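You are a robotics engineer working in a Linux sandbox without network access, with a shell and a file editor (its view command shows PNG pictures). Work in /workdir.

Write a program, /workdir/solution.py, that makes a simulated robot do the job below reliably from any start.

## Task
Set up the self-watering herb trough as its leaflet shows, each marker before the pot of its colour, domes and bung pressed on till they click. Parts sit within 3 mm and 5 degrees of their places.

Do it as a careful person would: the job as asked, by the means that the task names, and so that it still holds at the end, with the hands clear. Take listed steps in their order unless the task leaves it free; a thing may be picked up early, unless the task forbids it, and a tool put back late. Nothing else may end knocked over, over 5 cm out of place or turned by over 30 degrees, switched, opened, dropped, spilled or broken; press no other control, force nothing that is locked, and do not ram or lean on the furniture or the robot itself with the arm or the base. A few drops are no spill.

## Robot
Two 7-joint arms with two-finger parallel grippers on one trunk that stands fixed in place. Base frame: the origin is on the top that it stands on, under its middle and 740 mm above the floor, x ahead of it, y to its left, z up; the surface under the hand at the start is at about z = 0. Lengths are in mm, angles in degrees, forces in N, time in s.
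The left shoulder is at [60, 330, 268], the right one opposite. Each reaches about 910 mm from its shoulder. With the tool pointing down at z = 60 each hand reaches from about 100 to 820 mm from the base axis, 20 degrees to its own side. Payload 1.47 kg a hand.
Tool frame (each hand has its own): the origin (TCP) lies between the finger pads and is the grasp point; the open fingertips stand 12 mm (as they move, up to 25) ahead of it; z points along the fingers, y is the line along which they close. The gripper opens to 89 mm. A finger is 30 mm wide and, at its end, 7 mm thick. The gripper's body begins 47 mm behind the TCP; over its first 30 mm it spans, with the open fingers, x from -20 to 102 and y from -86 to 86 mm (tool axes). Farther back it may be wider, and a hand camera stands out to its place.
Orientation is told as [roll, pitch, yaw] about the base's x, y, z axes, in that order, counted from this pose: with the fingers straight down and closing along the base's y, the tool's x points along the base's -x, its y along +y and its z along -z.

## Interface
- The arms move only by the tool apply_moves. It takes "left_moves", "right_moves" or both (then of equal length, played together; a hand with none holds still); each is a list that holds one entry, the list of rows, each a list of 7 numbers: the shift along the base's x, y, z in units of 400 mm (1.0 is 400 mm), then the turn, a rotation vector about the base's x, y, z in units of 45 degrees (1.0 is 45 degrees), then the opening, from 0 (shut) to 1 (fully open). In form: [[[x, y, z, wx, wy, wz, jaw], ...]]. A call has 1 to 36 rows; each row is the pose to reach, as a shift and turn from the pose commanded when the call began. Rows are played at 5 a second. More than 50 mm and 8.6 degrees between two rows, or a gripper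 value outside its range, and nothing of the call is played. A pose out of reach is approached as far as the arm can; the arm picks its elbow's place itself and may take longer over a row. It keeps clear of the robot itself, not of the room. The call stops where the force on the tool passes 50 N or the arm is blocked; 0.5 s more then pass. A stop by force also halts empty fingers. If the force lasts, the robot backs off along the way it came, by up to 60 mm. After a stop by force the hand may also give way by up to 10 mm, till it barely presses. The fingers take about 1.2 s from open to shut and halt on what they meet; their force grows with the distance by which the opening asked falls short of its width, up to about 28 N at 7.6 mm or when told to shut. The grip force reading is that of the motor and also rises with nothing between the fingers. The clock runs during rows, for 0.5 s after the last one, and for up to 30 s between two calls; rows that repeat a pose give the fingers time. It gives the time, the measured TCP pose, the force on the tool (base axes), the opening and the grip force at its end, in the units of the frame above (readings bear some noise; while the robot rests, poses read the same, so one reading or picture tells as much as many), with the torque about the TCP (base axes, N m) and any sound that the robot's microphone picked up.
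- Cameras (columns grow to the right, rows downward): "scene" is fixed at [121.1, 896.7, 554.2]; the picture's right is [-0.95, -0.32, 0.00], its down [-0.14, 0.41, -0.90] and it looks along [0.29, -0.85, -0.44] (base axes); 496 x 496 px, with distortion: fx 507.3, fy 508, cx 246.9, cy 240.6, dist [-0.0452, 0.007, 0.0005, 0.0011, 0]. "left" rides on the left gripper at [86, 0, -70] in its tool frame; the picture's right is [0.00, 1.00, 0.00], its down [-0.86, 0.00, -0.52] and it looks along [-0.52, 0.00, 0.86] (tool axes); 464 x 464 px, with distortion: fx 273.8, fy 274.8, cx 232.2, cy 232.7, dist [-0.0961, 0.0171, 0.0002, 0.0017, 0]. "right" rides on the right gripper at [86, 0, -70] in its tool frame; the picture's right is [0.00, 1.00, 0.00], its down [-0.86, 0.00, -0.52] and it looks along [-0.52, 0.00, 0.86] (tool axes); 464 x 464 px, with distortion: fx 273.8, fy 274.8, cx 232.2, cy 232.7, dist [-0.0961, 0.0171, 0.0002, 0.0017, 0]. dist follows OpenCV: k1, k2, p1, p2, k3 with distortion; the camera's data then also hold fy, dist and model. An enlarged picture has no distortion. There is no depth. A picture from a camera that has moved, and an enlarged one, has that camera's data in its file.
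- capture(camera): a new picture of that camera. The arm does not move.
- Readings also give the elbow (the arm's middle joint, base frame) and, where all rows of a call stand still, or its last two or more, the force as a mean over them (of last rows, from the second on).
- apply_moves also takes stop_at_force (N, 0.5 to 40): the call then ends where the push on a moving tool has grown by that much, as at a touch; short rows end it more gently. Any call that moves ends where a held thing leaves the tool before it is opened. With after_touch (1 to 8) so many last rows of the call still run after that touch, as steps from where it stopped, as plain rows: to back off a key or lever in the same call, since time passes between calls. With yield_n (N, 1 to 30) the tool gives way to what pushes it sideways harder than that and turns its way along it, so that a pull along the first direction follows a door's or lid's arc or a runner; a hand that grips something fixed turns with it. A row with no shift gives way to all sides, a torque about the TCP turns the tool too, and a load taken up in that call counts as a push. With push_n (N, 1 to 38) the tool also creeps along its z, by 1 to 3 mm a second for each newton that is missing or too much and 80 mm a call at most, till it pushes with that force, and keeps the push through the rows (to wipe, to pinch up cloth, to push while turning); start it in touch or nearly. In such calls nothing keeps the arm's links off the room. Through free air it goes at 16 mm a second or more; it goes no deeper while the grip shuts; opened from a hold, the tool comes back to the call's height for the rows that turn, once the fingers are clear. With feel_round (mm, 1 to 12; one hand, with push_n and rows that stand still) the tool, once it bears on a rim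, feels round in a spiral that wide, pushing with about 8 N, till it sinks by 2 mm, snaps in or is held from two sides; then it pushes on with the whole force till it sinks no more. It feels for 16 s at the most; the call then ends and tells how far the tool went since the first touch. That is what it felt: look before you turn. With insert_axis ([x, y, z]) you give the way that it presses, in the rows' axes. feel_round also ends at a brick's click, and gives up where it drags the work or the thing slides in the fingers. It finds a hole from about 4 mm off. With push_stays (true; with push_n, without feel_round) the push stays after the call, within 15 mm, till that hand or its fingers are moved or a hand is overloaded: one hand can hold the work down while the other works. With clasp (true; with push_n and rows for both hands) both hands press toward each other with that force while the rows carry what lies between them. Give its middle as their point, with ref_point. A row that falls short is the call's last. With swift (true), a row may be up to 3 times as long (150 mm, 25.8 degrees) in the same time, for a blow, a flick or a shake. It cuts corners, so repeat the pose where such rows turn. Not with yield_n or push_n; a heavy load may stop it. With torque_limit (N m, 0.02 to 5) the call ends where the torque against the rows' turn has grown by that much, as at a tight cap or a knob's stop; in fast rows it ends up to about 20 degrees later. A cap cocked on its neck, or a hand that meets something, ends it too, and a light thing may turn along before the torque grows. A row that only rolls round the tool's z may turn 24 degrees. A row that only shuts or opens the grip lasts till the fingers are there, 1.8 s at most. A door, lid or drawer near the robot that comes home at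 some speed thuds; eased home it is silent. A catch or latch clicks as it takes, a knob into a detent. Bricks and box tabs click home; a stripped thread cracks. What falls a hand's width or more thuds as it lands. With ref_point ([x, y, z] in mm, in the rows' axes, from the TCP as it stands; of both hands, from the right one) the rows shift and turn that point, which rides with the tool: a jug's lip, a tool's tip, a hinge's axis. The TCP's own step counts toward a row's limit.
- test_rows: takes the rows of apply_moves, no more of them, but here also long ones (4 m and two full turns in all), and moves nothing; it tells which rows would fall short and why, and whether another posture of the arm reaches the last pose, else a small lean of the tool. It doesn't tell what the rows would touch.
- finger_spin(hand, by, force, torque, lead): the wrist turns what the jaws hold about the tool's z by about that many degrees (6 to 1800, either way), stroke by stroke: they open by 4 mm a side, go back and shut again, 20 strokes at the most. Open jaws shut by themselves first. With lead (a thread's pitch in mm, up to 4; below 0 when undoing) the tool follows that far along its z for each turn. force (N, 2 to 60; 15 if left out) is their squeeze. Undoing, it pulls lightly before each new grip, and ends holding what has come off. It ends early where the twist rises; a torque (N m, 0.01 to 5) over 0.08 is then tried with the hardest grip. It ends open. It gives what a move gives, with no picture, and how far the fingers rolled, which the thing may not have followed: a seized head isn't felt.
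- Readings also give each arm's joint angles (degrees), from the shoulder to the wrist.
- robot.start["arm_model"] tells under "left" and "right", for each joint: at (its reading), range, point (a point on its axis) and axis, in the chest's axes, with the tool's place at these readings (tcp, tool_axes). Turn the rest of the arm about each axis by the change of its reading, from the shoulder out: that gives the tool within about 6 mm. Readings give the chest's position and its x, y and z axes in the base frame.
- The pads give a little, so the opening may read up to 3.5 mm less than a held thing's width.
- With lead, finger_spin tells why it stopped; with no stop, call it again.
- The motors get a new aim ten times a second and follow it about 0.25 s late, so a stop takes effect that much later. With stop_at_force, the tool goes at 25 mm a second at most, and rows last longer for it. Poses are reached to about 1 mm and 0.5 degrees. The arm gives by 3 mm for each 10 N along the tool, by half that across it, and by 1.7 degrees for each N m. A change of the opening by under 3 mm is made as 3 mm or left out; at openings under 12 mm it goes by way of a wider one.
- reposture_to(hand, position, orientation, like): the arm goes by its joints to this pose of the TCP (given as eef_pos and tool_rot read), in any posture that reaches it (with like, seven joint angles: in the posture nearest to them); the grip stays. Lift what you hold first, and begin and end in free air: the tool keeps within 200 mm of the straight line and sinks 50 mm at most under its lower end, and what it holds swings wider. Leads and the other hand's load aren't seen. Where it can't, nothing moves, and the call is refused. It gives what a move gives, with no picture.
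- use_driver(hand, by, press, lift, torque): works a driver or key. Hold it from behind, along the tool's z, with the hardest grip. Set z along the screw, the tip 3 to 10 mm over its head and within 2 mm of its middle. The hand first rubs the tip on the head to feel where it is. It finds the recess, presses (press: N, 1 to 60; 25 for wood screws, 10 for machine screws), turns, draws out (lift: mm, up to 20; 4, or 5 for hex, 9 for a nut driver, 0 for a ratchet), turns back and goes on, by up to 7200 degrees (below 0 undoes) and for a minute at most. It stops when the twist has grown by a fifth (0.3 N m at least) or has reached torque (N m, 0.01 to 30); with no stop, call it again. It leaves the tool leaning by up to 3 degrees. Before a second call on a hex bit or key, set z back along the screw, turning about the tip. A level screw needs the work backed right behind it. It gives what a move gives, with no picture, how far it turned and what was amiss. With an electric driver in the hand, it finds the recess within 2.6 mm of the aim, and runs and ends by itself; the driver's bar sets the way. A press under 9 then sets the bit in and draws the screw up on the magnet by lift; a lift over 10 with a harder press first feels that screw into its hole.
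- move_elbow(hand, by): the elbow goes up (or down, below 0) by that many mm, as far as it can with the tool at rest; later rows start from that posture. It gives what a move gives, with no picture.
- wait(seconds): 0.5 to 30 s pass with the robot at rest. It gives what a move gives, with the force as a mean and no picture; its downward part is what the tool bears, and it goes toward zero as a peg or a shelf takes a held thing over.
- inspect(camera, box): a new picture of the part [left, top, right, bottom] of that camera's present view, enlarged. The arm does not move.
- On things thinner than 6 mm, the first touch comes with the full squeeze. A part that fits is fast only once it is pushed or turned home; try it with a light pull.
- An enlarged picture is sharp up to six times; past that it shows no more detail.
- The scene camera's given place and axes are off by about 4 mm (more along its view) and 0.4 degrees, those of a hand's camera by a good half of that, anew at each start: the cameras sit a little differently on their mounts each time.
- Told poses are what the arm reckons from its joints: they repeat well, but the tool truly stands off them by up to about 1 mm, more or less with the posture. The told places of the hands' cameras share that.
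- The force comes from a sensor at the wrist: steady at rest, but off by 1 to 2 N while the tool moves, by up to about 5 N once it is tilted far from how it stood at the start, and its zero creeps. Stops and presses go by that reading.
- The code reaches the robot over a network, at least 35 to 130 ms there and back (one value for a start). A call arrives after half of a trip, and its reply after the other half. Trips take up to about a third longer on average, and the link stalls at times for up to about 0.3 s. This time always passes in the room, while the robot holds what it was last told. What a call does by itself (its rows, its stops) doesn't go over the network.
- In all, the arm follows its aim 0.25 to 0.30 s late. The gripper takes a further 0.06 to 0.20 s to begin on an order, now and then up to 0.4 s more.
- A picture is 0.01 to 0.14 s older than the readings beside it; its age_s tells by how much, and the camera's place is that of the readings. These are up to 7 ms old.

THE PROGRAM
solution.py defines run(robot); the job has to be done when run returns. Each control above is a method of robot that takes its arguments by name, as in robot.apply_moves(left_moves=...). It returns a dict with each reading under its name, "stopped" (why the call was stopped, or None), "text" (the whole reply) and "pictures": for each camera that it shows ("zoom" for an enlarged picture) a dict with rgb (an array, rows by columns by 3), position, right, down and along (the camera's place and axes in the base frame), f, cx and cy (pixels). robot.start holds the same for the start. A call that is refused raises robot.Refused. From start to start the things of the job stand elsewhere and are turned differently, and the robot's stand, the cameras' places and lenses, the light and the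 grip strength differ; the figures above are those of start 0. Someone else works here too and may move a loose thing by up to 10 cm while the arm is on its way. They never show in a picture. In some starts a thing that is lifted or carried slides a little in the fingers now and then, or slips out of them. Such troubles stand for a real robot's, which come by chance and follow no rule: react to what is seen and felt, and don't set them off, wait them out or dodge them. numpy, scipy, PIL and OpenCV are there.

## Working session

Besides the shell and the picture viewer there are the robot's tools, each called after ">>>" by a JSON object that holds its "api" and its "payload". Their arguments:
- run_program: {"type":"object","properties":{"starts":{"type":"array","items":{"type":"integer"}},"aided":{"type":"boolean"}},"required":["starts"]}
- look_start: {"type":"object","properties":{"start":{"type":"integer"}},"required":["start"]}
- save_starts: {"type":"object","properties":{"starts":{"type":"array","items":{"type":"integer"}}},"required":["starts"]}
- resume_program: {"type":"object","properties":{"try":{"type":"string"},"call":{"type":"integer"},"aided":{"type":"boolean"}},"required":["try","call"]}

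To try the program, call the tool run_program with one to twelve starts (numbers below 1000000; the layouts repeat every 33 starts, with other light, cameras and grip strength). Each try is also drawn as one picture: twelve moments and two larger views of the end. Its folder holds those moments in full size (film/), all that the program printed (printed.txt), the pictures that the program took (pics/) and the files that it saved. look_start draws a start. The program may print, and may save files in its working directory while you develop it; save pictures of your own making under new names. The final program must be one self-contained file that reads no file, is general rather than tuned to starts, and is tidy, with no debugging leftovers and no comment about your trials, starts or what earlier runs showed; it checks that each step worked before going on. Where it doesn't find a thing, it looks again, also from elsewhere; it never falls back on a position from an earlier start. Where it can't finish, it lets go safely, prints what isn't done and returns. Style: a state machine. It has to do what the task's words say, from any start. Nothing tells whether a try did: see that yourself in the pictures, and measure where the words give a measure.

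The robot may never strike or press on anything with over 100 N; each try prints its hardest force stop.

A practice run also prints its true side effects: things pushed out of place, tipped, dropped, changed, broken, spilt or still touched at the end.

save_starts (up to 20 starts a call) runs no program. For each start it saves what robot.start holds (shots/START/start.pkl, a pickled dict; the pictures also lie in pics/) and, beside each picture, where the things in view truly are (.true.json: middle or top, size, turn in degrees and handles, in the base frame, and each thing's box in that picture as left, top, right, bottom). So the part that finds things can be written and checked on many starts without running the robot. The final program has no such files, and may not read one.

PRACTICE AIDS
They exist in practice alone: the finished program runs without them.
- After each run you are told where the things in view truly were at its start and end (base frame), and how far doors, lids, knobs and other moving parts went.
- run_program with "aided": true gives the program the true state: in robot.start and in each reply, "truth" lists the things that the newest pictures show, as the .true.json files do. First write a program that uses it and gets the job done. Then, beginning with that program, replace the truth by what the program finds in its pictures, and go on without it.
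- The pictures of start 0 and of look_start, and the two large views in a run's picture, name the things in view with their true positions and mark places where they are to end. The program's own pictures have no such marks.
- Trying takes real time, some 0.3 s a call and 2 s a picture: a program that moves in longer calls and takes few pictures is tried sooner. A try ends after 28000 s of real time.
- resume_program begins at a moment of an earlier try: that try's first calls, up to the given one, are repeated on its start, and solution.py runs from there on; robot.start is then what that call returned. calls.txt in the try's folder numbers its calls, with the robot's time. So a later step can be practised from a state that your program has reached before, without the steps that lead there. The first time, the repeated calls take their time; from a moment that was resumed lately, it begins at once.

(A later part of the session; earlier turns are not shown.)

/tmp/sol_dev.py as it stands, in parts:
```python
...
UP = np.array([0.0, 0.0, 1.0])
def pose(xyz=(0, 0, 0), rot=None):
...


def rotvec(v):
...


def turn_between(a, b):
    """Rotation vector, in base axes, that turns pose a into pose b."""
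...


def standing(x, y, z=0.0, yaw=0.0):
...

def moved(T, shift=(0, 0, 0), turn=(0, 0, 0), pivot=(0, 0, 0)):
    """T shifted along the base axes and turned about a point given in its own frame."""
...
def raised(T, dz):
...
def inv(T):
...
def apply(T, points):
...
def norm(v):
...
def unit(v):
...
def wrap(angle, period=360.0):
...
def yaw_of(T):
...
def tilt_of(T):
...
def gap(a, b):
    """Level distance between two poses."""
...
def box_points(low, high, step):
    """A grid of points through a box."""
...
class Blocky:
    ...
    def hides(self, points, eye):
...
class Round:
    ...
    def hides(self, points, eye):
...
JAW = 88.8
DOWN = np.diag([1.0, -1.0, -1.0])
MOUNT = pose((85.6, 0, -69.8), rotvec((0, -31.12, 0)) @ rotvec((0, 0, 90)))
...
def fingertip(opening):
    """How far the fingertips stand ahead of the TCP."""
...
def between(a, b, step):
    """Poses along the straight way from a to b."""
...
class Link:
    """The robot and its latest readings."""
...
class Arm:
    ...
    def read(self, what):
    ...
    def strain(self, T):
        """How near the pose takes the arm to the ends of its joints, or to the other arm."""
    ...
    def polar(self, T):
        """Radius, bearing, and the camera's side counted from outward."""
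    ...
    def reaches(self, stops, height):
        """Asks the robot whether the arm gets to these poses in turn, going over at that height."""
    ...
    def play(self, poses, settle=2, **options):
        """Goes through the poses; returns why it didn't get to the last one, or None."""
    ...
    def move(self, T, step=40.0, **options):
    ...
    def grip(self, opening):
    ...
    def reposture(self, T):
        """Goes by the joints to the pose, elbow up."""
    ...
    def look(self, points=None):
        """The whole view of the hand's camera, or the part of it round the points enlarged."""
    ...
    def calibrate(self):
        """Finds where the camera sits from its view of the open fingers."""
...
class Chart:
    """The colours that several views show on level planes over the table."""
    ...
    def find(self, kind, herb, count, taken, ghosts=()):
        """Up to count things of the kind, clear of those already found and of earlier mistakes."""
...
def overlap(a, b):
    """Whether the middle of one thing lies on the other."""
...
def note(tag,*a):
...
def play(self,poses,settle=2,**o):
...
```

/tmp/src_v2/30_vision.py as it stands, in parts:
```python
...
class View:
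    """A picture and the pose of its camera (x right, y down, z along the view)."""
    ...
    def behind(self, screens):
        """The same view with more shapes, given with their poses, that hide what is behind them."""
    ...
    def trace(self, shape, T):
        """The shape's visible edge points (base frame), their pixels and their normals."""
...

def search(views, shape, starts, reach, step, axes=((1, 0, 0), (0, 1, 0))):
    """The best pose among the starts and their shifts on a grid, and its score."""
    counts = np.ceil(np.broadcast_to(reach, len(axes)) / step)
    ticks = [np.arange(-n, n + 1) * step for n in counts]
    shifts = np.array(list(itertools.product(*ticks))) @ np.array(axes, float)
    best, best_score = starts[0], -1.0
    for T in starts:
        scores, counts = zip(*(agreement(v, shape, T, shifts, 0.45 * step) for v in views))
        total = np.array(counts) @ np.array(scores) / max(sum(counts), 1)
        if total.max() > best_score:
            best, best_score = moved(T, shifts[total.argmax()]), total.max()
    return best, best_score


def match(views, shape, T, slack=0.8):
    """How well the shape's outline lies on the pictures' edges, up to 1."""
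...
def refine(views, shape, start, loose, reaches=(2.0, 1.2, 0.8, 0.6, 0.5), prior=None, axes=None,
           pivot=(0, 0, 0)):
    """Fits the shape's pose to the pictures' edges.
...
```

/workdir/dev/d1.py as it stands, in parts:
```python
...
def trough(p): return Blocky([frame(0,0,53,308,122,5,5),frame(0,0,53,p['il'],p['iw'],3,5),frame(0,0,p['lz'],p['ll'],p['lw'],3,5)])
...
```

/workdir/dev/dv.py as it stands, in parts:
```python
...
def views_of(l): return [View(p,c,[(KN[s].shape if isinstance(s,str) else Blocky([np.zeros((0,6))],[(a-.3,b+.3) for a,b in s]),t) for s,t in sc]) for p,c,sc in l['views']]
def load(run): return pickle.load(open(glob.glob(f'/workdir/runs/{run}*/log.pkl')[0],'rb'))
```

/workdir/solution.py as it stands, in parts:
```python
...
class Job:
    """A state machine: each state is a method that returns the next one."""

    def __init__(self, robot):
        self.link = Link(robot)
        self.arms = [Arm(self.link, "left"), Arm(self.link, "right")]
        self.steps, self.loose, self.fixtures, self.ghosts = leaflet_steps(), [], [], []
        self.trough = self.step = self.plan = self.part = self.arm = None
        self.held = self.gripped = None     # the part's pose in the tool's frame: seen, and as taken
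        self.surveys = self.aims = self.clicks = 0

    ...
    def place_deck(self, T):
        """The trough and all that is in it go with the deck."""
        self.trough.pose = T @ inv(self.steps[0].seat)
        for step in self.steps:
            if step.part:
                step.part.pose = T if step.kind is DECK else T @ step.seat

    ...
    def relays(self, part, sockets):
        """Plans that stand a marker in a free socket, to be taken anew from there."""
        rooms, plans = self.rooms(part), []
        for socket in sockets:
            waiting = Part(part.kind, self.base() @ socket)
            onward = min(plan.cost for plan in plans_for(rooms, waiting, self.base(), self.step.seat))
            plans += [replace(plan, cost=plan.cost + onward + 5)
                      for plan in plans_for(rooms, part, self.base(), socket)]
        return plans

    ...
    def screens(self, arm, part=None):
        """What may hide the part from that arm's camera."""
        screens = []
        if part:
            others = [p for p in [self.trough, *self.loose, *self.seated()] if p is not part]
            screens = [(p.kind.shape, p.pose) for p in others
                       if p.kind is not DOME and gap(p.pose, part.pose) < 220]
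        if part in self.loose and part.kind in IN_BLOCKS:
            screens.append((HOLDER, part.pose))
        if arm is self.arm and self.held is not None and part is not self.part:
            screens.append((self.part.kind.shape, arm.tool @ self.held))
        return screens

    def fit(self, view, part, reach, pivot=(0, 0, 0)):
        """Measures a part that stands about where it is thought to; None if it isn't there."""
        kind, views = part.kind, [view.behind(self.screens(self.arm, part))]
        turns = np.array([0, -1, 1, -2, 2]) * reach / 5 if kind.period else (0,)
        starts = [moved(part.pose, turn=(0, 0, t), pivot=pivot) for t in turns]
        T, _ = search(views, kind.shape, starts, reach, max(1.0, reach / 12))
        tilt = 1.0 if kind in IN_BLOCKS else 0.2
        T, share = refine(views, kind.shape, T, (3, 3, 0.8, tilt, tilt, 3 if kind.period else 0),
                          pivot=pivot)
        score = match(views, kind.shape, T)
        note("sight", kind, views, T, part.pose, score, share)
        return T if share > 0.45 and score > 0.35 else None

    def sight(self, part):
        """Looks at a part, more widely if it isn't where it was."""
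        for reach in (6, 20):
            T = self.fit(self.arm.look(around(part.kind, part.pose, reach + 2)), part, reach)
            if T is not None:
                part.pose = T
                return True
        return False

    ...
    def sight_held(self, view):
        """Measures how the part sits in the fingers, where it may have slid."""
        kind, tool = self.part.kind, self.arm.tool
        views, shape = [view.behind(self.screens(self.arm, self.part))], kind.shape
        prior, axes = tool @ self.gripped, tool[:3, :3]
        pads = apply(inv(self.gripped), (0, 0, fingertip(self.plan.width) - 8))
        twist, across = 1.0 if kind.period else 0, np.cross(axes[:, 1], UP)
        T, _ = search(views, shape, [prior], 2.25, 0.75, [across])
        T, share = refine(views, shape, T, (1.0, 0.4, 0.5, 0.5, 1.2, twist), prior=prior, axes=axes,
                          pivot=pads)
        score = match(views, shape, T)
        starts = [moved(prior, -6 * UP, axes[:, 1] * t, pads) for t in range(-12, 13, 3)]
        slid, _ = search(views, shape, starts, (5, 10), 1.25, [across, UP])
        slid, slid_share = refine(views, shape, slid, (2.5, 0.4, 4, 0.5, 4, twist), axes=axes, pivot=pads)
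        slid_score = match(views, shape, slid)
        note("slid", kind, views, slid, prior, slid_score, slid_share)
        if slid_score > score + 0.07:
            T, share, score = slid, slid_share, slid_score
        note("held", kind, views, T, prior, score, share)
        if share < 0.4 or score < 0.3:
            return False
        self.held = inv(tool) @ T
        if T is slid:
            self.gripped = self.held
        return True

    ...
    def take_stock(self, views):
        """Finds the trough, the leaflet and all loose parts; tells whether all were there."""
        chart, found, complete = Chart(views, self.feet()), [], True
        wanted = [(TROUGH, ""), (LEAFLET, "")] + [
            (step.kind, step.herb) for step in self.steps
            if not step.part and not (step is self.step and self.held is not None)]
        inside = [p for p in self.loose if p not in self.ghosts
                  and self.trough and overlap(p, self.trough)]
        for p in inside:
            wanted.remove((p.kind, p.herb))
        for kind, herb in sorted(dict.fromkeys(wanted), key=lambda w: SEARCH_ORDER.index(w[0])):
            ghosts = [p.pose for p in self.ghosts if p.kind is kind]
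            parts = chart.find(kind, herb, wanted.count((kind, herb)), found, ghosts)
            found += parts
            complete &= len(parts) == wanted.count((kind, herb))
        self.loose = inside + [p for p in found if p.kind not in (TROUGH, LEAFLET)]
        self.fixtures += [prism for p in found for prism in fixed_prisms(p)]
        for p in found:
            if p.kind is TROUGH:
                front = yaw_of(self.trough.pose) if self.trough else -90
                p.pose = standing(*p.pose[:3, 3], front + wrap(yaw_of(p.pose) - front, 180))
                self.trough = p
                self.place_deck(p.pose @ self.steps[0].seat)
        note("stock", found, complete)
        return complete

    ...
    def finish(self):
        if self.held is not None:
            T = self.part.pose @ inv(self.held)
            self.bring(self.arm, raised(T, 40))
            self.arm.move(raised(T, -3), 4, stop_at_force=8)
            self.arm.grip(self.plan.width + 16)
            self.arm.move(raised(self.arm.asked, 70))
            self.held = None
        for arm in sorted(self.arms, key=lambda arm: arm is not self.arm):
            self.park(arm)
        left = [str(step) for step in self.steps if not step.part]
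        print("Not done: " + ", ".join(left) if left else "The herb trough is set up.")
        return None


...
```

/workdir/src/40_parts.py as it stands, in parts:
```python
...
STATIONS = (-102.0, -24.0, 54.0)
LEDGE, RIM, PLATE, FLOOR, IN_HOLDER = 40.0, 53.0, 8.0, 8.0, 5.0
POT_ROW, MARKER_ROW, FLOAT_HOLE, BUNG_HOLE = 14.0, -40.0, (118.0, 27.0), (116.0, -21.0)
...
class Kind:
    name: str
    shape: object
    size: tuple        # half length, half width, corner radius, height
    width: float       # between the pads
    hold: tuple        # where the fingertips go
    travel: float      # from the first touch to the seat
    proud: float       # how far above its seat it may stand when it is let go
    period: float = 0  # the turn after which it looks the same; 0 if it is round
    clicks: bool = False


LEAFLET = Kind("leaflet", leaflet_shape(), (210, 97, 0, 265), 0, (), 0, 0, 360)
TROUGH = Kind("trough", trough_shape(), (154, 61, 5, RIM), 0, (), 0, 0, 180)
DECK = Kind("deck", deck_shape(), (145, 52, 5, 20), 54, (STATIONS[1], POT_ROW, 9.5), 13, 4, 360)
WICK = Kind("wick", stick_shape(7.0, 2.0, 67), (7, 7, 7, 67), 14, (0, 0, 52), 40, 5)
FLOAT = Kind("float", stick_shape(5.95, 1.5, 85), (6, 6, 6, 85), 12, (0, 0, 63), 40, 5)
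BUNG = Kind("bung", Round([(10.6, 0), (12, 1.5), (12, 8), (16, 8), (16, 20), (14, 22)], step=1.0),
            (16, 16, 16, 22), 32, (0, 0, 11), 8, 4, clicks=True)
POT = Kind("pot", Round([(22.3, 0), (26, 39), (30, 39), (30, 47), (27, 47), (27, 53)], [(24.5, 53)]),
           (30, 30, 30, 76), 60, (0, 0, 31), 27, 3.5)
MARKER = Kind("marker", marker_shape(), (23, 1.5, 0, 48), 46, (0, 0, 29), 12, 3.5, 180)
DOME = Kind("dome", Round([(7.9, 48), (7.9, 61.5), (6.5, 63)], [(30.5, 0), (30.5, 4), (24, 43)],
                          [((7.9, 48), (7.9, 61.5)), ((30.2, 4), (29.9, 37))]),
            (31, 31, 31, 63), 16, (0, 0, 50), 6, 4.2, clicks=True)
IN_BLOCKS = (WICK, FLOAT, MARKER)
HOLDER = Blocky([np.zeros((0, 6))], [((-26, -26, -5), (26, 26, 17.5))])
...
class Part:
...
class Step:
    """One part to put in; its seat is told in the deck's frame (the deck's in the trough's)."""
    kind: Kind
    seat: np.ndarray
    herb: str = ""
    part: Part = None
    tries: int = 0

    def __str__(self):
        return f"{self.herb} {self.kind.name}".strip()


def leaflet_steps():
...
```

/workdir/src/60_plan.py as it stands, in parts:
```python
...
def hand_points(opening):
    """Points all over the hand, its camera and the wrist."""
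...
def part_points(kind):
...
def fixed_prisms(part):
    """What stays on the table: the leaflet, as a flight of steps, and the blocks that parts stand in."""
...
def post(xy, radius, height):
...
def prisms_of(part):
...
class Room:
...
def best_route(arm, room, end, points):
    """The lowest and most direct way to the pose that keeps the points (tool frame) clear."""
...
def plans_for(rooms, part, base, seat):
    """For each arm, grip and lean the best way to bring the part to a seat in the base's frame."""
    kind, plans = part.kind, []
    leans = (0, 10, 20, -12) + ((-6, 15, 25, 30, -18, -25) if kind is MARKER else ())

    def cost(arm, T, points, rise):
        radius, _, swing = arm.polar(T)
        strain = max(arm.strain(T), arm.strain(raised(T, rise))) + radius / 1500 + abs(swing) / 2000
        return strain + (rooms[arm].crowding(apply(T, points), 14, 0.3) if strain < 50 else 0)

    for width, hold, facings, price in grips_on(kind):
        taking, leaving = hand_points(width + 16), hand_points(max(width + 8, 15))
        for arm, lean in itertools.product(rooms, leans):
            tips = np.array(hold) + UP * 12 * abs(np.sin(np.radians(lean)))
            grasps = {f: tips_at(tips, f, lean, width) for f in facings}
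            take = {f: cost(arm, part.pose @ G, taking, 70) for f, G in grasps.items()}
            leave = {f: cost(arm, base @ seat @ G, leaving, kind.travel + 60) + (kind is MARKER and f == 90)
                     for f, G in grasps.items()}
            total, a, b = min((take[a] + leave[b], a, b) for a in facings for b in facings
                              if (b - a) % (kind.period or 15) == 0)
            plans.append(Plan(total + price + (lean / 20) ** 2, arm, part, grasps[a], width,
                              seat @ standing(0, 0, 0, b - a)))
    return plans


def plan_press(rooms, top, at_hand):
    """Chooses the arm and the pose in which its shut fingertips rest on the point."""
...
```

View /tmp/a.png

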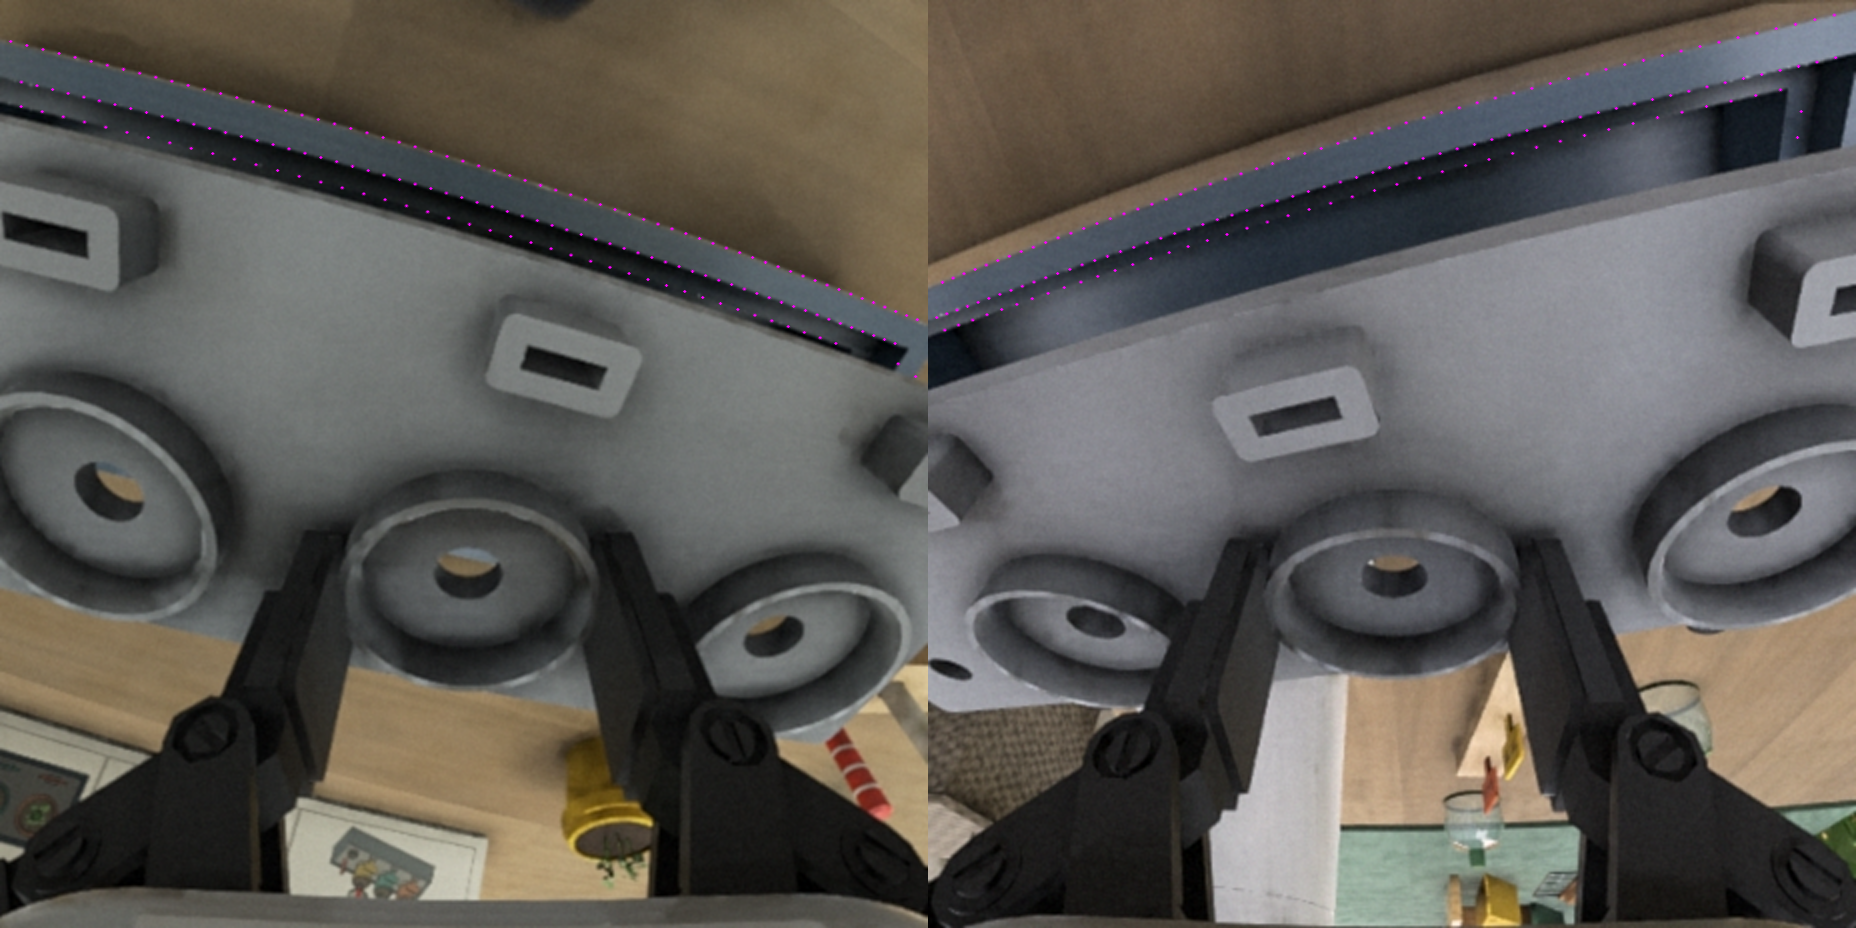

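```bash
cd /workdir; cp -r src /tmp/src_v3; python - <<'E'
def sub(f,a,b):
    s=open(f).read(); assert s.count(a)==1,(f,a,s.count(a)); open(f,'w').write(s.replace(a,b))
sub('src/30_vision.py','''def search(views, shape, starts, reach, step, axes=((1, 0, 0), (0, 1, 0))):
    """The best pose among the starts and their shifts on a grid, and its score."""''','''def search(views, shape, starts, reach, step, axes=((1, 0, 0), (0, 1, 0))):
    """The best pose among the starts and their shifts on a grid, short ones first, and its score."""''')
sub('src/30_vision.py','''max(sum(counts), 1)
''','''max(sum(counts), 1) - 0.004 * norm(shifts)
''')
sub('src/40_parts.py','(STATIONS[1], POT_ROW, 9.5), 13, 4, 360)','(STATIONS[1], POT_ROW, 9.5), 13, 3, 360)')
sub('src/40_parts.py','''    tries: int = 0
''','''    tries: int = 0
    failed: tuple = ()  # the ways of holding the part that came to nothing
''')
sub('src/60_plan.py','''    width: float       # between the pads
    seat: np.ndarray   # where the part goes, and how it is turned there
''','''    width: float       # between the pads
    lean: float
    seat: np.ndarray   # where the part goes, and how it is turned there

    @property
    def way(self):
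        return self.arm, self.width, self.lean
''')
sub('src/60_plan.py','grasps[a], width,\n','grasps[a], width, lean,\n')
sub('src/60_plan.py','''def plan_press(''','''def viewpoint(point, facing, height):
    """The tool's pose with its camera that far above the point and a little to one side."""
    side = rotvec((0, 0, facing))
    return pose(point + side @ (0.36 * height - MOUNT[0, 3], 0, height + MOUNT[2, 3]), side @ DOWN)


def plan_press(''')
E
cat > src/80_job.py <<'E'
# ---------------------------------------------------------------- the job

# Radius, bearing (outward) and height round the arm's own shoulder.
PARK, TUCK = (400, 45, 400), (380, 115, 400)
LOOKOUTS = ([PARK, (460, 10, 400), (460, -35, 400), (290, -45, 400), (290, 25, 400)],
            [(300, 75, 360), (520, 35, 380), (400, -10, 360), (400, -55, 360), (260, -10, 340)])
SEARCH_ORDER = (TROUGH, DECK, LEAFLET, POT, DOME, FLOAT, BUNG, MARKER, WICK)
TRIES, AIMS, SURVEYS, REVIEWS = 7, 4, 16, 4
ROCKER, UPRIGHT = (0, 0, 6), 3.3    # a marker rocks about this point in its slot; the lean it may have


def around(kind, T, margin):
    a, b, _, height = kind.size
    return apply(T, box_points((-a - margin, -b - margin, 0), (a + margin, b + margin, height), 400))


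class Job:
    """A state machine: each state is a method that returns the next one."""

    def __init__(self, robot):
        self.link = Link(robot)
        self.arms = [Arm(self.link, "left"), Arm(self.link, "right")]
        self.steps, self.loose, self.fixtures, self.ghosts = leaflet_steps(), [], [], []
        self.trough = self.step = self.plan = self.part = self.arm = None
        self.held = self.gripped = None     # the part's pose in the tool's frame: seen, and as taken
        self.surveys = self.reviews = self.aims = self.clicks = 0

    # what is known

    @property
    def deck(self):
        return self.steps[0].part

    def seated(self):
        return [step.part for step in self.steps if step.part]

    def beneath(self, step):
        """The step whose part this one's part goes over."""
        lower = {DOME: POT, POT: WICK}.get(step.kind)
        return next((s for s in self.steps if s.kind is lower and gap(s.seat, step.seat) < 1), None)

    def base(self):
        return (self.deck or self.trough).pose

    def target(self):
        return self.base() @ self.plan.seat

    def place_deck(self, T):
        """The trough and all that is in it go with the deck."""
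        self.trough.pose = T @ inv(self.steps[0].seat)
        for step in self.steps:
            if step.part:
                step.part.pose = T if step.kind is DECK else T @ step.seat

    def level_trough(self):
        self.place_deck(standing(*self.trough.pose[:2, 3], LEDGE, yaw_of(self.trough.pose)))

    def feet(self):
        return np.array([arm.shoulder[:2] for arm in self.arms] + [(0, 0)])

    def room(self, arm, but=None):
        prisms = [post(arm.shoulder[:2], 62, 330), post(arm.far_shoulder[:2], 85, 700),
                  post((0, 0), 47, 70), post((0, 0), 30, 700), *self.fixtures]
        parts = [p for p in (self.trough, *self.loose, *self.seated()[1:]) if p not in (None, but)]
        return Room(prisms + [prism for p in parts for prism in prisms_of(p)])

    def rooms(self, but):
        return {arm: self.room(arm, but) for arm in self.arms}

    def holding(self):
        return abs(self.arm.read("opening") - self.plan.width + 1) < 4

    # planning

    def plans(self, step):
        plans = [plan for p in self.loose if (p.kind, p.herb) == (step.kind, step.herb)
                 for plan in plans_for(self.rooms(p), p, self.base(), step.seat)]
        return sorted(plans, key=lambda plan: plan.cost)

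    def relays(self, part, sockets):
        """Plans that stand a marker in a free socket, to be taken anew from there."""
        rooms, plans = self.rooms(part), []
        for socket in sockets:
            waiting = Part(part.kind, self.base() @ socket)
            onward = min(plan.cost for plan in plans_for(rooms, waiting, self.base(), self.step.seat))
            plans += [replace(plan, cost=plan.cost + onward + 5)
                      for plan in plans_for(rooms, part, self.base(), socket)]
        return plans

    def feasible(self, plan):
        take, leave = plan.part.pose @ plan.grasp, self.base() @ plan.seat @ plan.grasp
        self.make_way(plan.arm, take, leave)
        if plan.arm.leaning:
            self.park(plan.arm)
        return plan.arm.reaches([take, leave], leave[2, 3] + plan.part.kind.travel + 60)

    # getting about

    def travel(self, arm, T):
        points = hand_points(arm.jaw)
        if arm is self.arm and self.held is not None:
            points = np.vstack([points, apply(self.held, part_points(self.part.kind))])
        return arm.play(best_route(arm, self.room(arm), T, points))

    def park(self, arm, places=(PARK, TUCK)):
        if arm.leaning or all(norm((arm.tool - arm.lookout(*p))[:3, 3]) > 20 for p in places):
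            self.travel(arm, arm.lookout(*places[0]))
            if arm is not self.arm or self.held is None:
                arm.reposture(arm.lookout(*places[0]))

    def make_way(self, arm, *poses):
        """Parks the other arm, farther back if one of the poses lies near its shoulder."""
        near = any(norm(T[:2, 3] - arm.far_shoulder[:2]) < 300 for T in poses)
        self.park(self.arms[arm is self.arms[0]], (TUCK,) if near else (PARK, TUCK))

    def bring(self, arm, T):
        """Moves the hand to the pose; tells whether it got there."""
        self.make_way(arm, T)
        return not self.travel(arm, T) or not self.travel(arm, T)

    def lower(self, T, travel, proud):
        """Sinks the held part till it bears, feeling for the way in; tells whether it is home."""
        arm = self.arm

        def height():
            return (arm.tool @ self.held - T)[2, 3]

        seat = T @ inv(self.held)
        above = raised(seat, travel + 6)
        arm.play(between(arm.asked, above, 5) + between(above, raised(seat, -5), 2.5), stop_at_force=11)
        note("in", (arm.tool @ self.held - T)[:3, 3])
        if self.holding() and height() > proud:
            arm.play([arm.asked], push_n=10, feel_round=3, insert_axis=[0, 0, -1])
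            if 2 < height() < travel - 3:
                arm.move(raised(arm.asked, -height() - 4), 2.5, stop_at_force=11)
            note("in", (arm.tool @ self.held - T)[:3, 3])
        if self.holding() and -4 < height() < proud and gap(arm.tool @ self.held, T) < 5:
            return True
        arm.move(raised(arm.asked, travel + 10 - height()), 8)
        return False

    def let_go(self):
        self.held = None
        self.arm.grip(max(self.plan.width + 8, 15))
        self.arm.move(raised(self.arm.asked, 65), 20)

    # seeing

    def screens(self, arm, part=None):
        """What may hide the part from that arm's camera."""
        screens = []
        if part:
            others = [p for p in [self.trough, *self.loose, *self.seated()] if p is not part]
            screens = [(p.kind.shape, p.pose) for p in others if gap(p.pose, part.pose) < 220]
        if part in self.loose and part.kind in IN_BLOCKS:
            screens.append((HOLDER, part.pose))
        if arm is self.arm and self.held is not None and part is not self.part:
            screens.append((self.part.kind.shape, arm.tool @ self.held))
        return screens

    def fit(self, view, part, reach, pivot=(0, 0, 0)):
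        """Measures a part that stands about where it is thought to; None if it isn't there."""
        kind, views = part.kind, [view.behind(self.screens(self.arm, part))]
        turns = np.array([0, -1, 1, -2, 2]) * reach / 5 if kind.period else (0,)
        starts = [moved(part.pose, turn=(0, 0, t), pivot=pivot) for t in turns]
        T, _ = search(views, kind.shape, starts, reach, max(1.0, reach / 12))
        tilt = 1.0 if kind in IN_BLOCKS else 0.2
        T, share = refine(views, kind.shape, T, (3, 3, 0.8, tilt, tilt, 3 if kind.period else 0),
                          prior=part.pose, pivot=pivot)
        score = match(views, kind.shape, T)
        note("sight", kind, views, T, part.pose, score, share)
        return T if share > 0.45 and score > 0.35 else None

    def gone(self, view, part):
        """Whether the view shows the part's place without the part."""
        view = view.behind(self.screens(self.arm, part))
        if len(view.trace(part.kind.shape, part.pose)[0]) < 30:
            return False
        score = search([view], part.kind.shape, [part.pose], 2, 1)[1]
        note("there", part.kind, score)
        return score < 0.3

    def sight(self, part):
        """Looks at a part, more widely if it isn't where it was."""
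        for reach in (6, 20):
            T = self.fit(self.arm.look(around(part.kind, part.pose, reach + 2)), part, reach)
            if T is not None:
                part.pose = T
                return True
        return False

    def sight_trough(self):
        """Measures the trough from above, with the hand turned as for the deck."""
        arm, facing = self.arm, yaw_of(self.target() @ self.plan.grasp)
        arm.jaw = 0
        self.level_trough()
        self.bring(arm, viewpoint(apply(self.trough.pose, (0, 0, RIM)), facing, 290))
        found = self.sight(self.trough)
        self.level_trough()
        return found

    def sight_seat(self, view, seat, reach):
        """Measures the deck round the seat."""
        self.level_trough()
        T = self.fit(view, self.deck, reach, (*seat[:2, 3], PLATE))
        if T is not None:
            self.place_deck(T)
        return T is not None

    def sight_held(self, view):
        """Measures how the part sits in the fingers, where it may have slid."""
        kind, tool = self.part.kind, self.arm.tool
        views, shape = [view.behind(self.screens(self.arm, self.part))], kind.shape
        prior, axes = tool @ self.gripped, tool[:3, :3]
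        pads = apply(inv(self.gripped), (0, 0, fingertip(self.plan.width) - 8))
        twist, across = 1.0 if kind.period else 0, np.cross(axes[:, 1], UP)
        T, _ = search(views, shape, [prior], 2.25, 0.75, [across])
        T, share = refine(views, shape, T, (1.0, 0.4, 0.5, 0.5, 1.2, twist), prior=prior, axes=axes,
                          pivot=pads)
        score = match(views, shape, T)
        starts = [moved(prior, -6 * UP, axes[:, 1] * t, pads) for t in range(-12, 13, 3)]
        slid, _ = search(views, shape, starts, (5, 10), 1.25, [across, UP])
        slid, slid_share = refine(views, shape, slid, (2.5, 0.4, 4, 0.5, 4, twist), axes=axes, pivot=pads)
        slid_score = match(views, shape, slid)
        note("slid", kind, views, slid, prior, slid_score, slid_share)
        if slid_score > score + 0.07:
            T, share, score = slid, slid_share, slid_score
        note("held", kind, views, T, prior, score, share)
        if share < 0.4 or score < 0.3:
            return False
        self.held = inv(tool) @ T
        if T is slid:
            self.gripped = self.held
        return True

    def look_at_held(self):
        return self.arm.look(around(self.part.kind, self.arm.tool @ self.held, 12))

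    def look_at_seat(self, seat, *more):
        if self.deck is None:
            return self.arm.look()
        spot = self.deck.pose @ standing(*seat[:2, 3], PLATE)
        return self.arm.look(np.vstack([apply(spot, box_points((-42, -42, 0), (42, 42, 0), 90)), *more]))

    def examine(self, part, seat):
        """Measures a part in its seat. True if it sits well, False if not, None if it isn't there."""
        kind = part.kind
        view = self.look_at_seat(seat, around(kind, self.base() @ seat, 8))
        if kind is not DECK:
            self.sight_seat(view, seat, 2)
        home = part.pose = self.base() @ seat
        T = self.fit(view, part, 6)
        if T is None:
            return None
        if kind is DECK:
            T = fit_deck([view], T)
        off = apply(inv(home), apply(T, kind.hold)) - kind.hold
        if kind is MARKER:
            T = fit_lean([view.behind(self.screens(self.arm, part))], home)
        note("off", off, tilt_of(inv(home) @ T), kind, T)
        part.pose = T
        return (norm(off[:2]) < 4 and off[2] < kind.proud
                and tilt_of(inv(home) @ T) < (1.2 if kind is DECK else UPRIGHT))

    def visit(self, step):
        """Examines the part of a finished step from where it shows best, then from elsewhere."""
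        part, options = step.part, []
        top = apply(part.pose, (0, 0, part.kind.size[3]))
        points = apply(part.pose, part_points(part.kind))
        for arm, facing in itertools.product(self.arms, range(0, 360, 20)):
            T = viewpoint(top, facing, 210)
            eye, hidden = (T @ MOUNT)[:3, 3], np.zeros(len(points), bool)
            for shape, S in self.screens(arm, part):
                hidden |= shape.hides(apply(inv(S), points), apply(inv(S), eye))
            cost = (arm.strain(T) + 4 * hidden.mean() + (arm is not self.arm)
                    + abs(arm.polar(T)[2] - arm.polar(arm.tool)[2]) / 300
                    + 2 * (part.kind is MARKER) * abs(T[:3, 0] @ part.pose[:3, 0]))
            options.append((cost, facing, arm, T))
        options.sort(key=lambda option: option[0])
        others = [option for option in options if abs(wrap(option[1] - options[0][1])) > 50]
        for _, _, self.arm, T in (options[0], others[0]):
            self.bring(self.arm, T)
            sits = self.examine(part, step.seat)
            if sits:
                break
        return sits

    def take_stock(self, views):
        """Finds the trough, the leaflet and all loose parts; tells whether all were there."""
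        chart, found, complete = Chart(views, self.feet()), [], True
        wanted = [(TROUGH, ""), (LEAFLET, "")] + [
            (step.kind, step.herb) for step in self.steps
            if not step.part and not (step is self.step and self.held is not None)]
        inside = [p for p in self.loose if p not in self.ghosts
                  and self.trough and overlap(p, self.trough)]
        for p in inside:
            wanted.remove((p.kind, p.herb))
        for kind, herb in sorted(dict.fromkeys(wanted), key=lambda w: SEARCH_ORDER.index(w[0])):
            ghosts = [p.pose for p in self.ghosts if p.kind is kind]
            parts = chart.find(kind, herb, wanted.count((kind, herb)), found, ghosts)
            found += parts
            complete &= len(parts) == wanted.count((kind, herb))
        self.loose = inside + [p for p in found if p.kind not in (TROUGH, LEAFLET)]
        self.fixtures += [prism for p in found for prism in fixed_prisms(p)]
        for p in found:
            if p.kind is TROUGH:
                front = yaw_of(self.trough.pose) if self.trough else -90
                p.pose = standing(*p.pose[:3, 3], front + wrap(yaw_of(p.pose) - front, 180))
                self.trough = p
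                self.level_trough()
        note("stock", found, complete)
        return complete

    # states: finding and choosing

    def begin(self):
        for arm in sorted(self.arms, key=lambda arm: -arm.side * arm.tool[1, 3]):
            if not arm.reposture(arm.lookout(*PARK)):
                self.park(arm)
            arm.grip(JAW)
            if not arm.calibrate():
                self.travel(arm, arm.lookout(300, 60, 300))
                arm.calibrate()
                self.park(arm)
        return self.survey

    def survey(self):
        self.surveys += 1
        views = []
        for lookouts in LOOKOUTS:
            for arm in sorted(self.arms, key=lambda arm: arm is not self.arm):
                if arm is not self.arm or self.held is None:
                    arm.grip(0)
                for lookout in lookouts:
                    self.bring(arm, arm.lookout(*lookout))
                    views.append(arm.look().behind(self.screens(arm)))
                    note("survey", arm, views[-1])
            if self.take_stock(views):
                break
        if self.trough is None or self.surveys > SURVEYS:
            return self.finish
        return self.choose if self.held is None else self.carry

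    def choose(self):
        todo = [step for step in self.steps if not step.part]
        if not todo:
            return self.review
        if max(step.tries for step in todo) >= TRIES:
            return self.finish
        markers = [step for step in todo if step.kind is MARKER is todo[0].kind]
        options = [(self.plans(step), step) for step in markers or todo[:1]]
        if self.step in markers and gap(self.part.pose, self.base() @ self.step.seat) < 5:
            options = [option for option in options if option[1] is self.step]
        plans, self.step = max(options, key=lambda option: option[0][0].cost if option[0] else np.inf)
        self.step.tries += 1
        if not plans:
            return self.survey
        plans += self.relays(plans[0].part, [step.seat for step in markers if step is not self.step])
        plans.sort(key=lambda plan: plan.cost + 3 * self.step.failed.count(plan.way))
        for plan in plans[:12]:
            if plan.cost < 100 and self.feasible(plan):
                self.plan, self.arm, self.part = plan, plan.arm, plan.part
                return self.locate
        return self.finish

    def locate(self):
        arm, part = self.arm, self.part
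        if part.kind is DECK and not self.sight_trough():
            return self.survey
        arm.jaw = JAW if part.kind is DECK else self.plan.width + 16
        if not self.bring(arm, raised(part.pose @ self.plan.grasp, 170 if part.kind is DECK else 65)):
            self.step.failed += (self.plan.way,)
            return self.choose
        if self.sight(part):
            return self.take
        self.ghosts.append(part)
        return self.survey

    # states: moving a part

    def take(self):
        arm, part, kind = self.arm, self.part, self.part.kind
        arm.jaw = self.plan.width + 16
        if tilt_of(part.pose) < 2.5:
            part.pose = standing(*apply(part.pose, kind.hold), yaw_of(part.pose)) @ inv(pose(kind.hold))
        T = part.pose @ self.plan.grasp
        if (arm.move(raised(T, kind.size[3] - kind.hold[2] + 6))
                or self.gone(arm.look(around(kind, part.pose, 4)), part)
                or arm.move(T, stop_at_force=8)):
            return self.back_off
        arm.grip(self.plan.width - 9)
        if not self.holding():
            return self.back_off
        self.held = inv(arm.tool) @ part.pose
        self.held[1, 3] -= apply(self.held, kind.hold)[1]
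        self.gripped, self.aims, self.clicks = self.held, 0, self.link.clicks
        self.loose.remove(part)
        in_slot = (kind is MARKER and norm((part.pose - self.target())[:3, 3]) < 3
                   and norm(turn_between(part.pose, self.target())) < 12)
        return self.straighten if in_slot else self.lift

    def straighten(self):
        """Rocks a leaning marker just past upright, where the slot's wall holds it."""
        turn = self.target()[:3, 0] * (turn_between(self.part.pose, self.target()) @ self.target()[:3, 0])
        T = moved(self.part.pose, turn=turn + 1.5 * unit(turn), pivot=(0, 0, 1))
        self.arm.move(T @ inv(self.held), 1.5)
        return self.release

    def lift(self):
        T = self.arm.asked
        if self.arm.move(raised(T, 25), 8, settle=0) or self.arm.move(raised(T, 70)):
            return self.check_grip
        return self.carry if self.sight_held(self.look_at_held()) else self.check_grip

    def carry(self):
        kind, target = self.part.kind, self.target()
        tallest = max([RIM] + [p.pose[2, 3] + p.kind.size[3] for p in self.seated()])
        rise = max(kind.travel + 55, tallest + 10 - target[2, 3])
        arrived = self.bring(self.arm, raised(target @ inv(self.held), rise))
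        return self.aim if arrived and self.holding() else self.check_grip

    def aim(self):
        seat, lower = self.plan.seat, self.beneath(self.step)
        view = self.look_at_seat(seat, around(self.part.kind, self.target(), 0)[::2])
        if self.deck is None:
            if self.gone(view, self.trough):
                return self.put_back
        elif not (self.sight_seat(view, seat, 6) or self.sight_seat(view, seat, 20)):
            return self.survey
        if lower and self.gone(view, lower.part):
            return self.put_back
        if not self.sight_held(self.look_at_held()):
            return self.check_grip
        if self.arm.move(raised(self.target() @ inv(self.held), self.part.kind.travel + 8)):
            return self.check_grip
        return self.insert

    def insert(self):
        kind = self.part.kind
        view = self.look_at_seat(self.plan.seat, around(kind, self.arm.tool @ self.held, 4))
        if not self.sight_held(view):
            return self.check_grip
        if kind in IN_BLOCKS:
            self.sight_seat(view, self.plan.seat, 1)
        if self.lower(self.target(), kind.travel, kind.proud):
            return self.release
        return self.put_back if kind is DECK and self.holding() else self.check_grip

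    def release(self):
        self.let_go()
        if self.part.kind is DECK:
            self.sight_trough()
        return self.verify

    def verify(self):
        sits = self.examine(self.part, self.plan.seat)
        if sits is None:
            return self.survey
        if not sits:
            self.loose.append(self.part)
            return self.choose
        return self.press if self.part.kind.clicks and self.link.clicks == self.clicks else self.done

    def press(self):
        part = self.part
        self.arm, T = plan_press(self.rooms(part), apply(part.pose, (0, 0, part.kind.size[3])), self.arm)
        arm = self.arm
        self.loose.append(part)
        arm.grip(0)
        self.bring(arm, raised(T, 15))
        self.loose.remove(part)
        arm.move(raised(T, -5), 3, stop_at_force=4)
        for force in (15, 24, 32, 38, 38):
            if self.link.clicks == self.clicks:
                arm.play([arm.asked] * 6, push_n=force)
        arm.asked = arm.tool
        arm.move(raised(arm.asked, 75), 25)
        self.step.tries += 1
        if self.link.clicks > self.clicks:
            return self.done
        return self.verify if self.step.tries < TRIES else self.finish

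    def done(self):
        if gap(self.plan.seat, self.step.seat) > 1:
            self.loose.append(self.part)
            return self.choose
        self.step.part = self.part
        if self.part.kind is DECK:
            self.place_deck(self.part.pose)
        return self.choose

    # states: when something goes amiss

    def check_grip(self):
        self.arm.play([self.arm.asked])
        self.aims += 1
        if not self.holding():
            return self.back_off
        return self.carry if self.aims < AIMS else self.put_back

    def back_off(self):
        """The hand is empty."""
        self.held = None
        self.arm.grip(self.plan.width + 16)
        self.arm.move(raised(self.arm.asked, 70))
        return self.survey

    def set_down(self):
        """Returns the held part to where it was taken from."""
        self.bring(self.arm, raised(self.part.pose @ inv(self.held), 70))
        for _ in range(3):
            if not self.holding() or self.lower(self.part.pose, 18, 10):
                break
        else:
            self.arm.move(raised(self.arm.asked, -40), 4, stop_at_force=8)
        self.let_go()
        self.loose.append(self.part)

    def put_back(self):
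        self.set_down()
        self.step.failed += (self.plan.way,)
        lower = self.beneath(self.step)
        return self.survey if lower and self.reopen(lower) else self.choose

    def reopen(self, step):
        """Takes a finished step up again, and those beneath it, if its part no longer sits well."""
        part, sits = step.part, self.visit(step)
        if sits:
            return False
        step.part = None
        if sits is not None:
            self.loose.append(part)
        elif self.beneath(step):
            self.reopen(self.beneath(step))
        return True

    # states: the end

    def review(self):
        self.reviews += 1
        shown = [step for step in self.steps if step.kind in (FLOAT, BUNG, MARKER, DOME)]
        amiss = [step for step in sorted(shown, key=lambda s: s.seat[0, 3]) if self.reopen(step)]
        if not amiss or self.reviews >= REVIEWS:
            return self.finish
        return self.choose

    def finish(self):
        if self.held is not None:
            self.set_down()
        for arm in sorted(self.arms, key=lambda arm: arm is not self.arm):
            self.park(arm)
        left = [str(step) for step in self.steps if not step.part]
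        print("Not done: " + ", ".join(left) if left else "The herb trough is set up.")
        return None


def run(robot):
    state = Job(robot).begin
    while state:
        state = state()
E
cat > src/75_fit.py <<'E'
# ---------------------------------------------------------------- how a part sits in its seat

def fit_deck(views, level):
    """The deck's pose, where an end or a side of it may lie on the trough's rim."""
    axes, rise = level[:3, :3], UP * (RIM - LEDGE) / 2
    starts = [level] + [moved(level, rise, axes @ turn)
                        for turn in ((0, 2.6, 0), (0, -2.6, 0), (7, 0, 0), (-7, 0, 0))]
    T, _ = search(views, DECK.shape, starts, 6, 1)
    return refine(views, DECK.shape, T, (3, 3, 2, 1, 1, 3))[0]


def fit_lean(views, home):
    """The pose of a marker that stands in its slot and may lean."""
    axes = home[:3, :3]
    starts = [moved(home, turn=axes[:, 0] * lean, pivot=ROCKER) for lean in np.arange(-9, 9.1, 0.75)]
    T, _ = search(views, MARKER.shape, starts, 1.5, 0.75, [axes[:, 0]])
    return refine(views, MARKER.shape, T, (0.7, 0.1, 0.15, 4, 0.5, 1.5), (0.8, 0.6, 0.5), axes=axes,
                  pivot=ROCKER)[0]


E
cat > /tmp/t1.py <<'E'
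exec(open('/workdir/dev/dv.py').read())
from types import SimpleNamespace as NS
out=[];G={}
for r in sorted(glob.glob('runs/01[56]_*')):
    L=pickle.load(open(r+'/log.pkl','rb'))
    for i,l in enumerate(L):
        if l['tag']!='sight' or not l['truth']: continue
        if l['kind']=='marker' and l['T'][2,3]>30:
            v=views_of(l)[0]; deck=[t for s,t in v.screens if s is DECK.shape][0]; seat=inv(deck)@l['guess']
            vd=View(v.picture,v.camera,[(s,t) for s,t in v.screens if s is not DECK.shape]+[(MARKER.shape,l['guess'])])
            d0=standing(*deck[:2,3],40,yaw_of(deck)); piv=(*seat[:2,3],8)
            D,_=search([vd],DECK.shape,[d0],2,1); D,sh=refine([vd],DECK.shape,D,(3,3,.8,.2,.2,3),prior=d0,pivot=piv)
            out.append(f"{tilt_of(inv(l['guess'])@fit_lean([v],l['guess'])):.1f},{tilt_of(inv(D@seat)@fit_lean([v],D@seat)):.1f}/{l['truth']['tilt']}")
        if l['kind']=='deck' and L[i-1].get('kind')=='deck' and L[i-1]['tag']=='held':
            T=fit_deck(views_of(l),l['T']); G.setdefault('deck',[]).append(f"z{T[2,3]:.1f} t{tilt_of(T):.1f}/{l['truth']['tilt']}")
        if l['kind']=='deck' and i+1<len(L) and L[i+1]['tag']=='held' and L[i+1]['kind'] in('pot','dome') and L[i-1].get('kind')==L[i+1]['kind']:
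            v=views_of(l)[0]; low=WICK if L[i+1]['kind']=='pot' else POT
            c=[(s,t) for s,t in v.screens if s is low.shape and t[2,3]<60]; s,t=min(c,key=lambda x:gap(x[1],L[i+1]['T']))
            vv=View(v.picture,v.camera,[x for x in v.screens if x[1] is not t]+[(DECK.shape,l['T'])])
            G.setdefault(low.name,[]).append(round(search([vv],low.shape,[t],2,1)[1],2))
print(*out); 
for k in G: print(k,*sorted(G[k]))
E
python /tmp/t1.py
```

```text
5.9,5.8/6 3.8,3.2/3 5.8,5.8/6 0.9,0.2/0 1.6,0.1/0 1.9,1.9/2 2.1,1.8/2 5.7,6.1/6 0.3,0.1/0 5.5,5.6/6 1.8,1.6/1 0.4,0.2/0 0.9,1.1/1 0.3,0.3/0 4.3,5.4/5 0.1,0.2/0 1.9,1.4/1 0.1,0.0/0 1.7,0.4/0 0.3,0.6/0 5.7,5.6/6 7.3,5.5/6 0.3,0.6/1 0.8,1.1/1 5.5,5.4/6 0.2,0.3/0 0.6,0.4/1 2.8,2.6/3 6.8,5.8/6 1.8,1.8/2 5.9,5.7/6 3.4,3.4/4 5.5,6.0/6 2.9,0.7/0 5.4,6.1/6 0.3,0.3/0
deck z38.7 t0.2/0 z38.8 t0.3/0 z39.0 t0.1/0 z39.1 t0.0/0 z39.1 t0.1/0 z39.2 t0.1/0 z39.2 t0.1/0 z39.2 t0.2/0 z39.4 t0.2/0 z39.4 t0.2/0 z39.6 t0.1/0 z39.7 t0.0/0 z39.8 t0.1/0 z46.1 t2.4/3
wick 0.26 0.36 0.58 0.58 0.58 0.62 0.63 0.64 0.64 0.65 0.67 0.68 0.68 0.68 0.69 0.7 0.7 0.71 0.71 0.71 0.71 0.71 0.71 0.72 0.72 0.72 0.72 0.72 0.73 0.73 0.73 0.73 0.73 0.74 0.75 0.75 0.75 0.76 0.76 0.76 0.77 0.79
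pot 0.22 0.33 0.5 0.64 0.65 0.66 0.68 0.68 0.68 0.69 0.69 0.7 0.7 0.71 0.71 0.72 0.72 0.72 0.72 0.73 0.74 0.75 0.75 0.76 0.77 0.77 0.77 0.79 0.79 0.79 0.8 0.81 0.81 0.82 0.82 0.83
```

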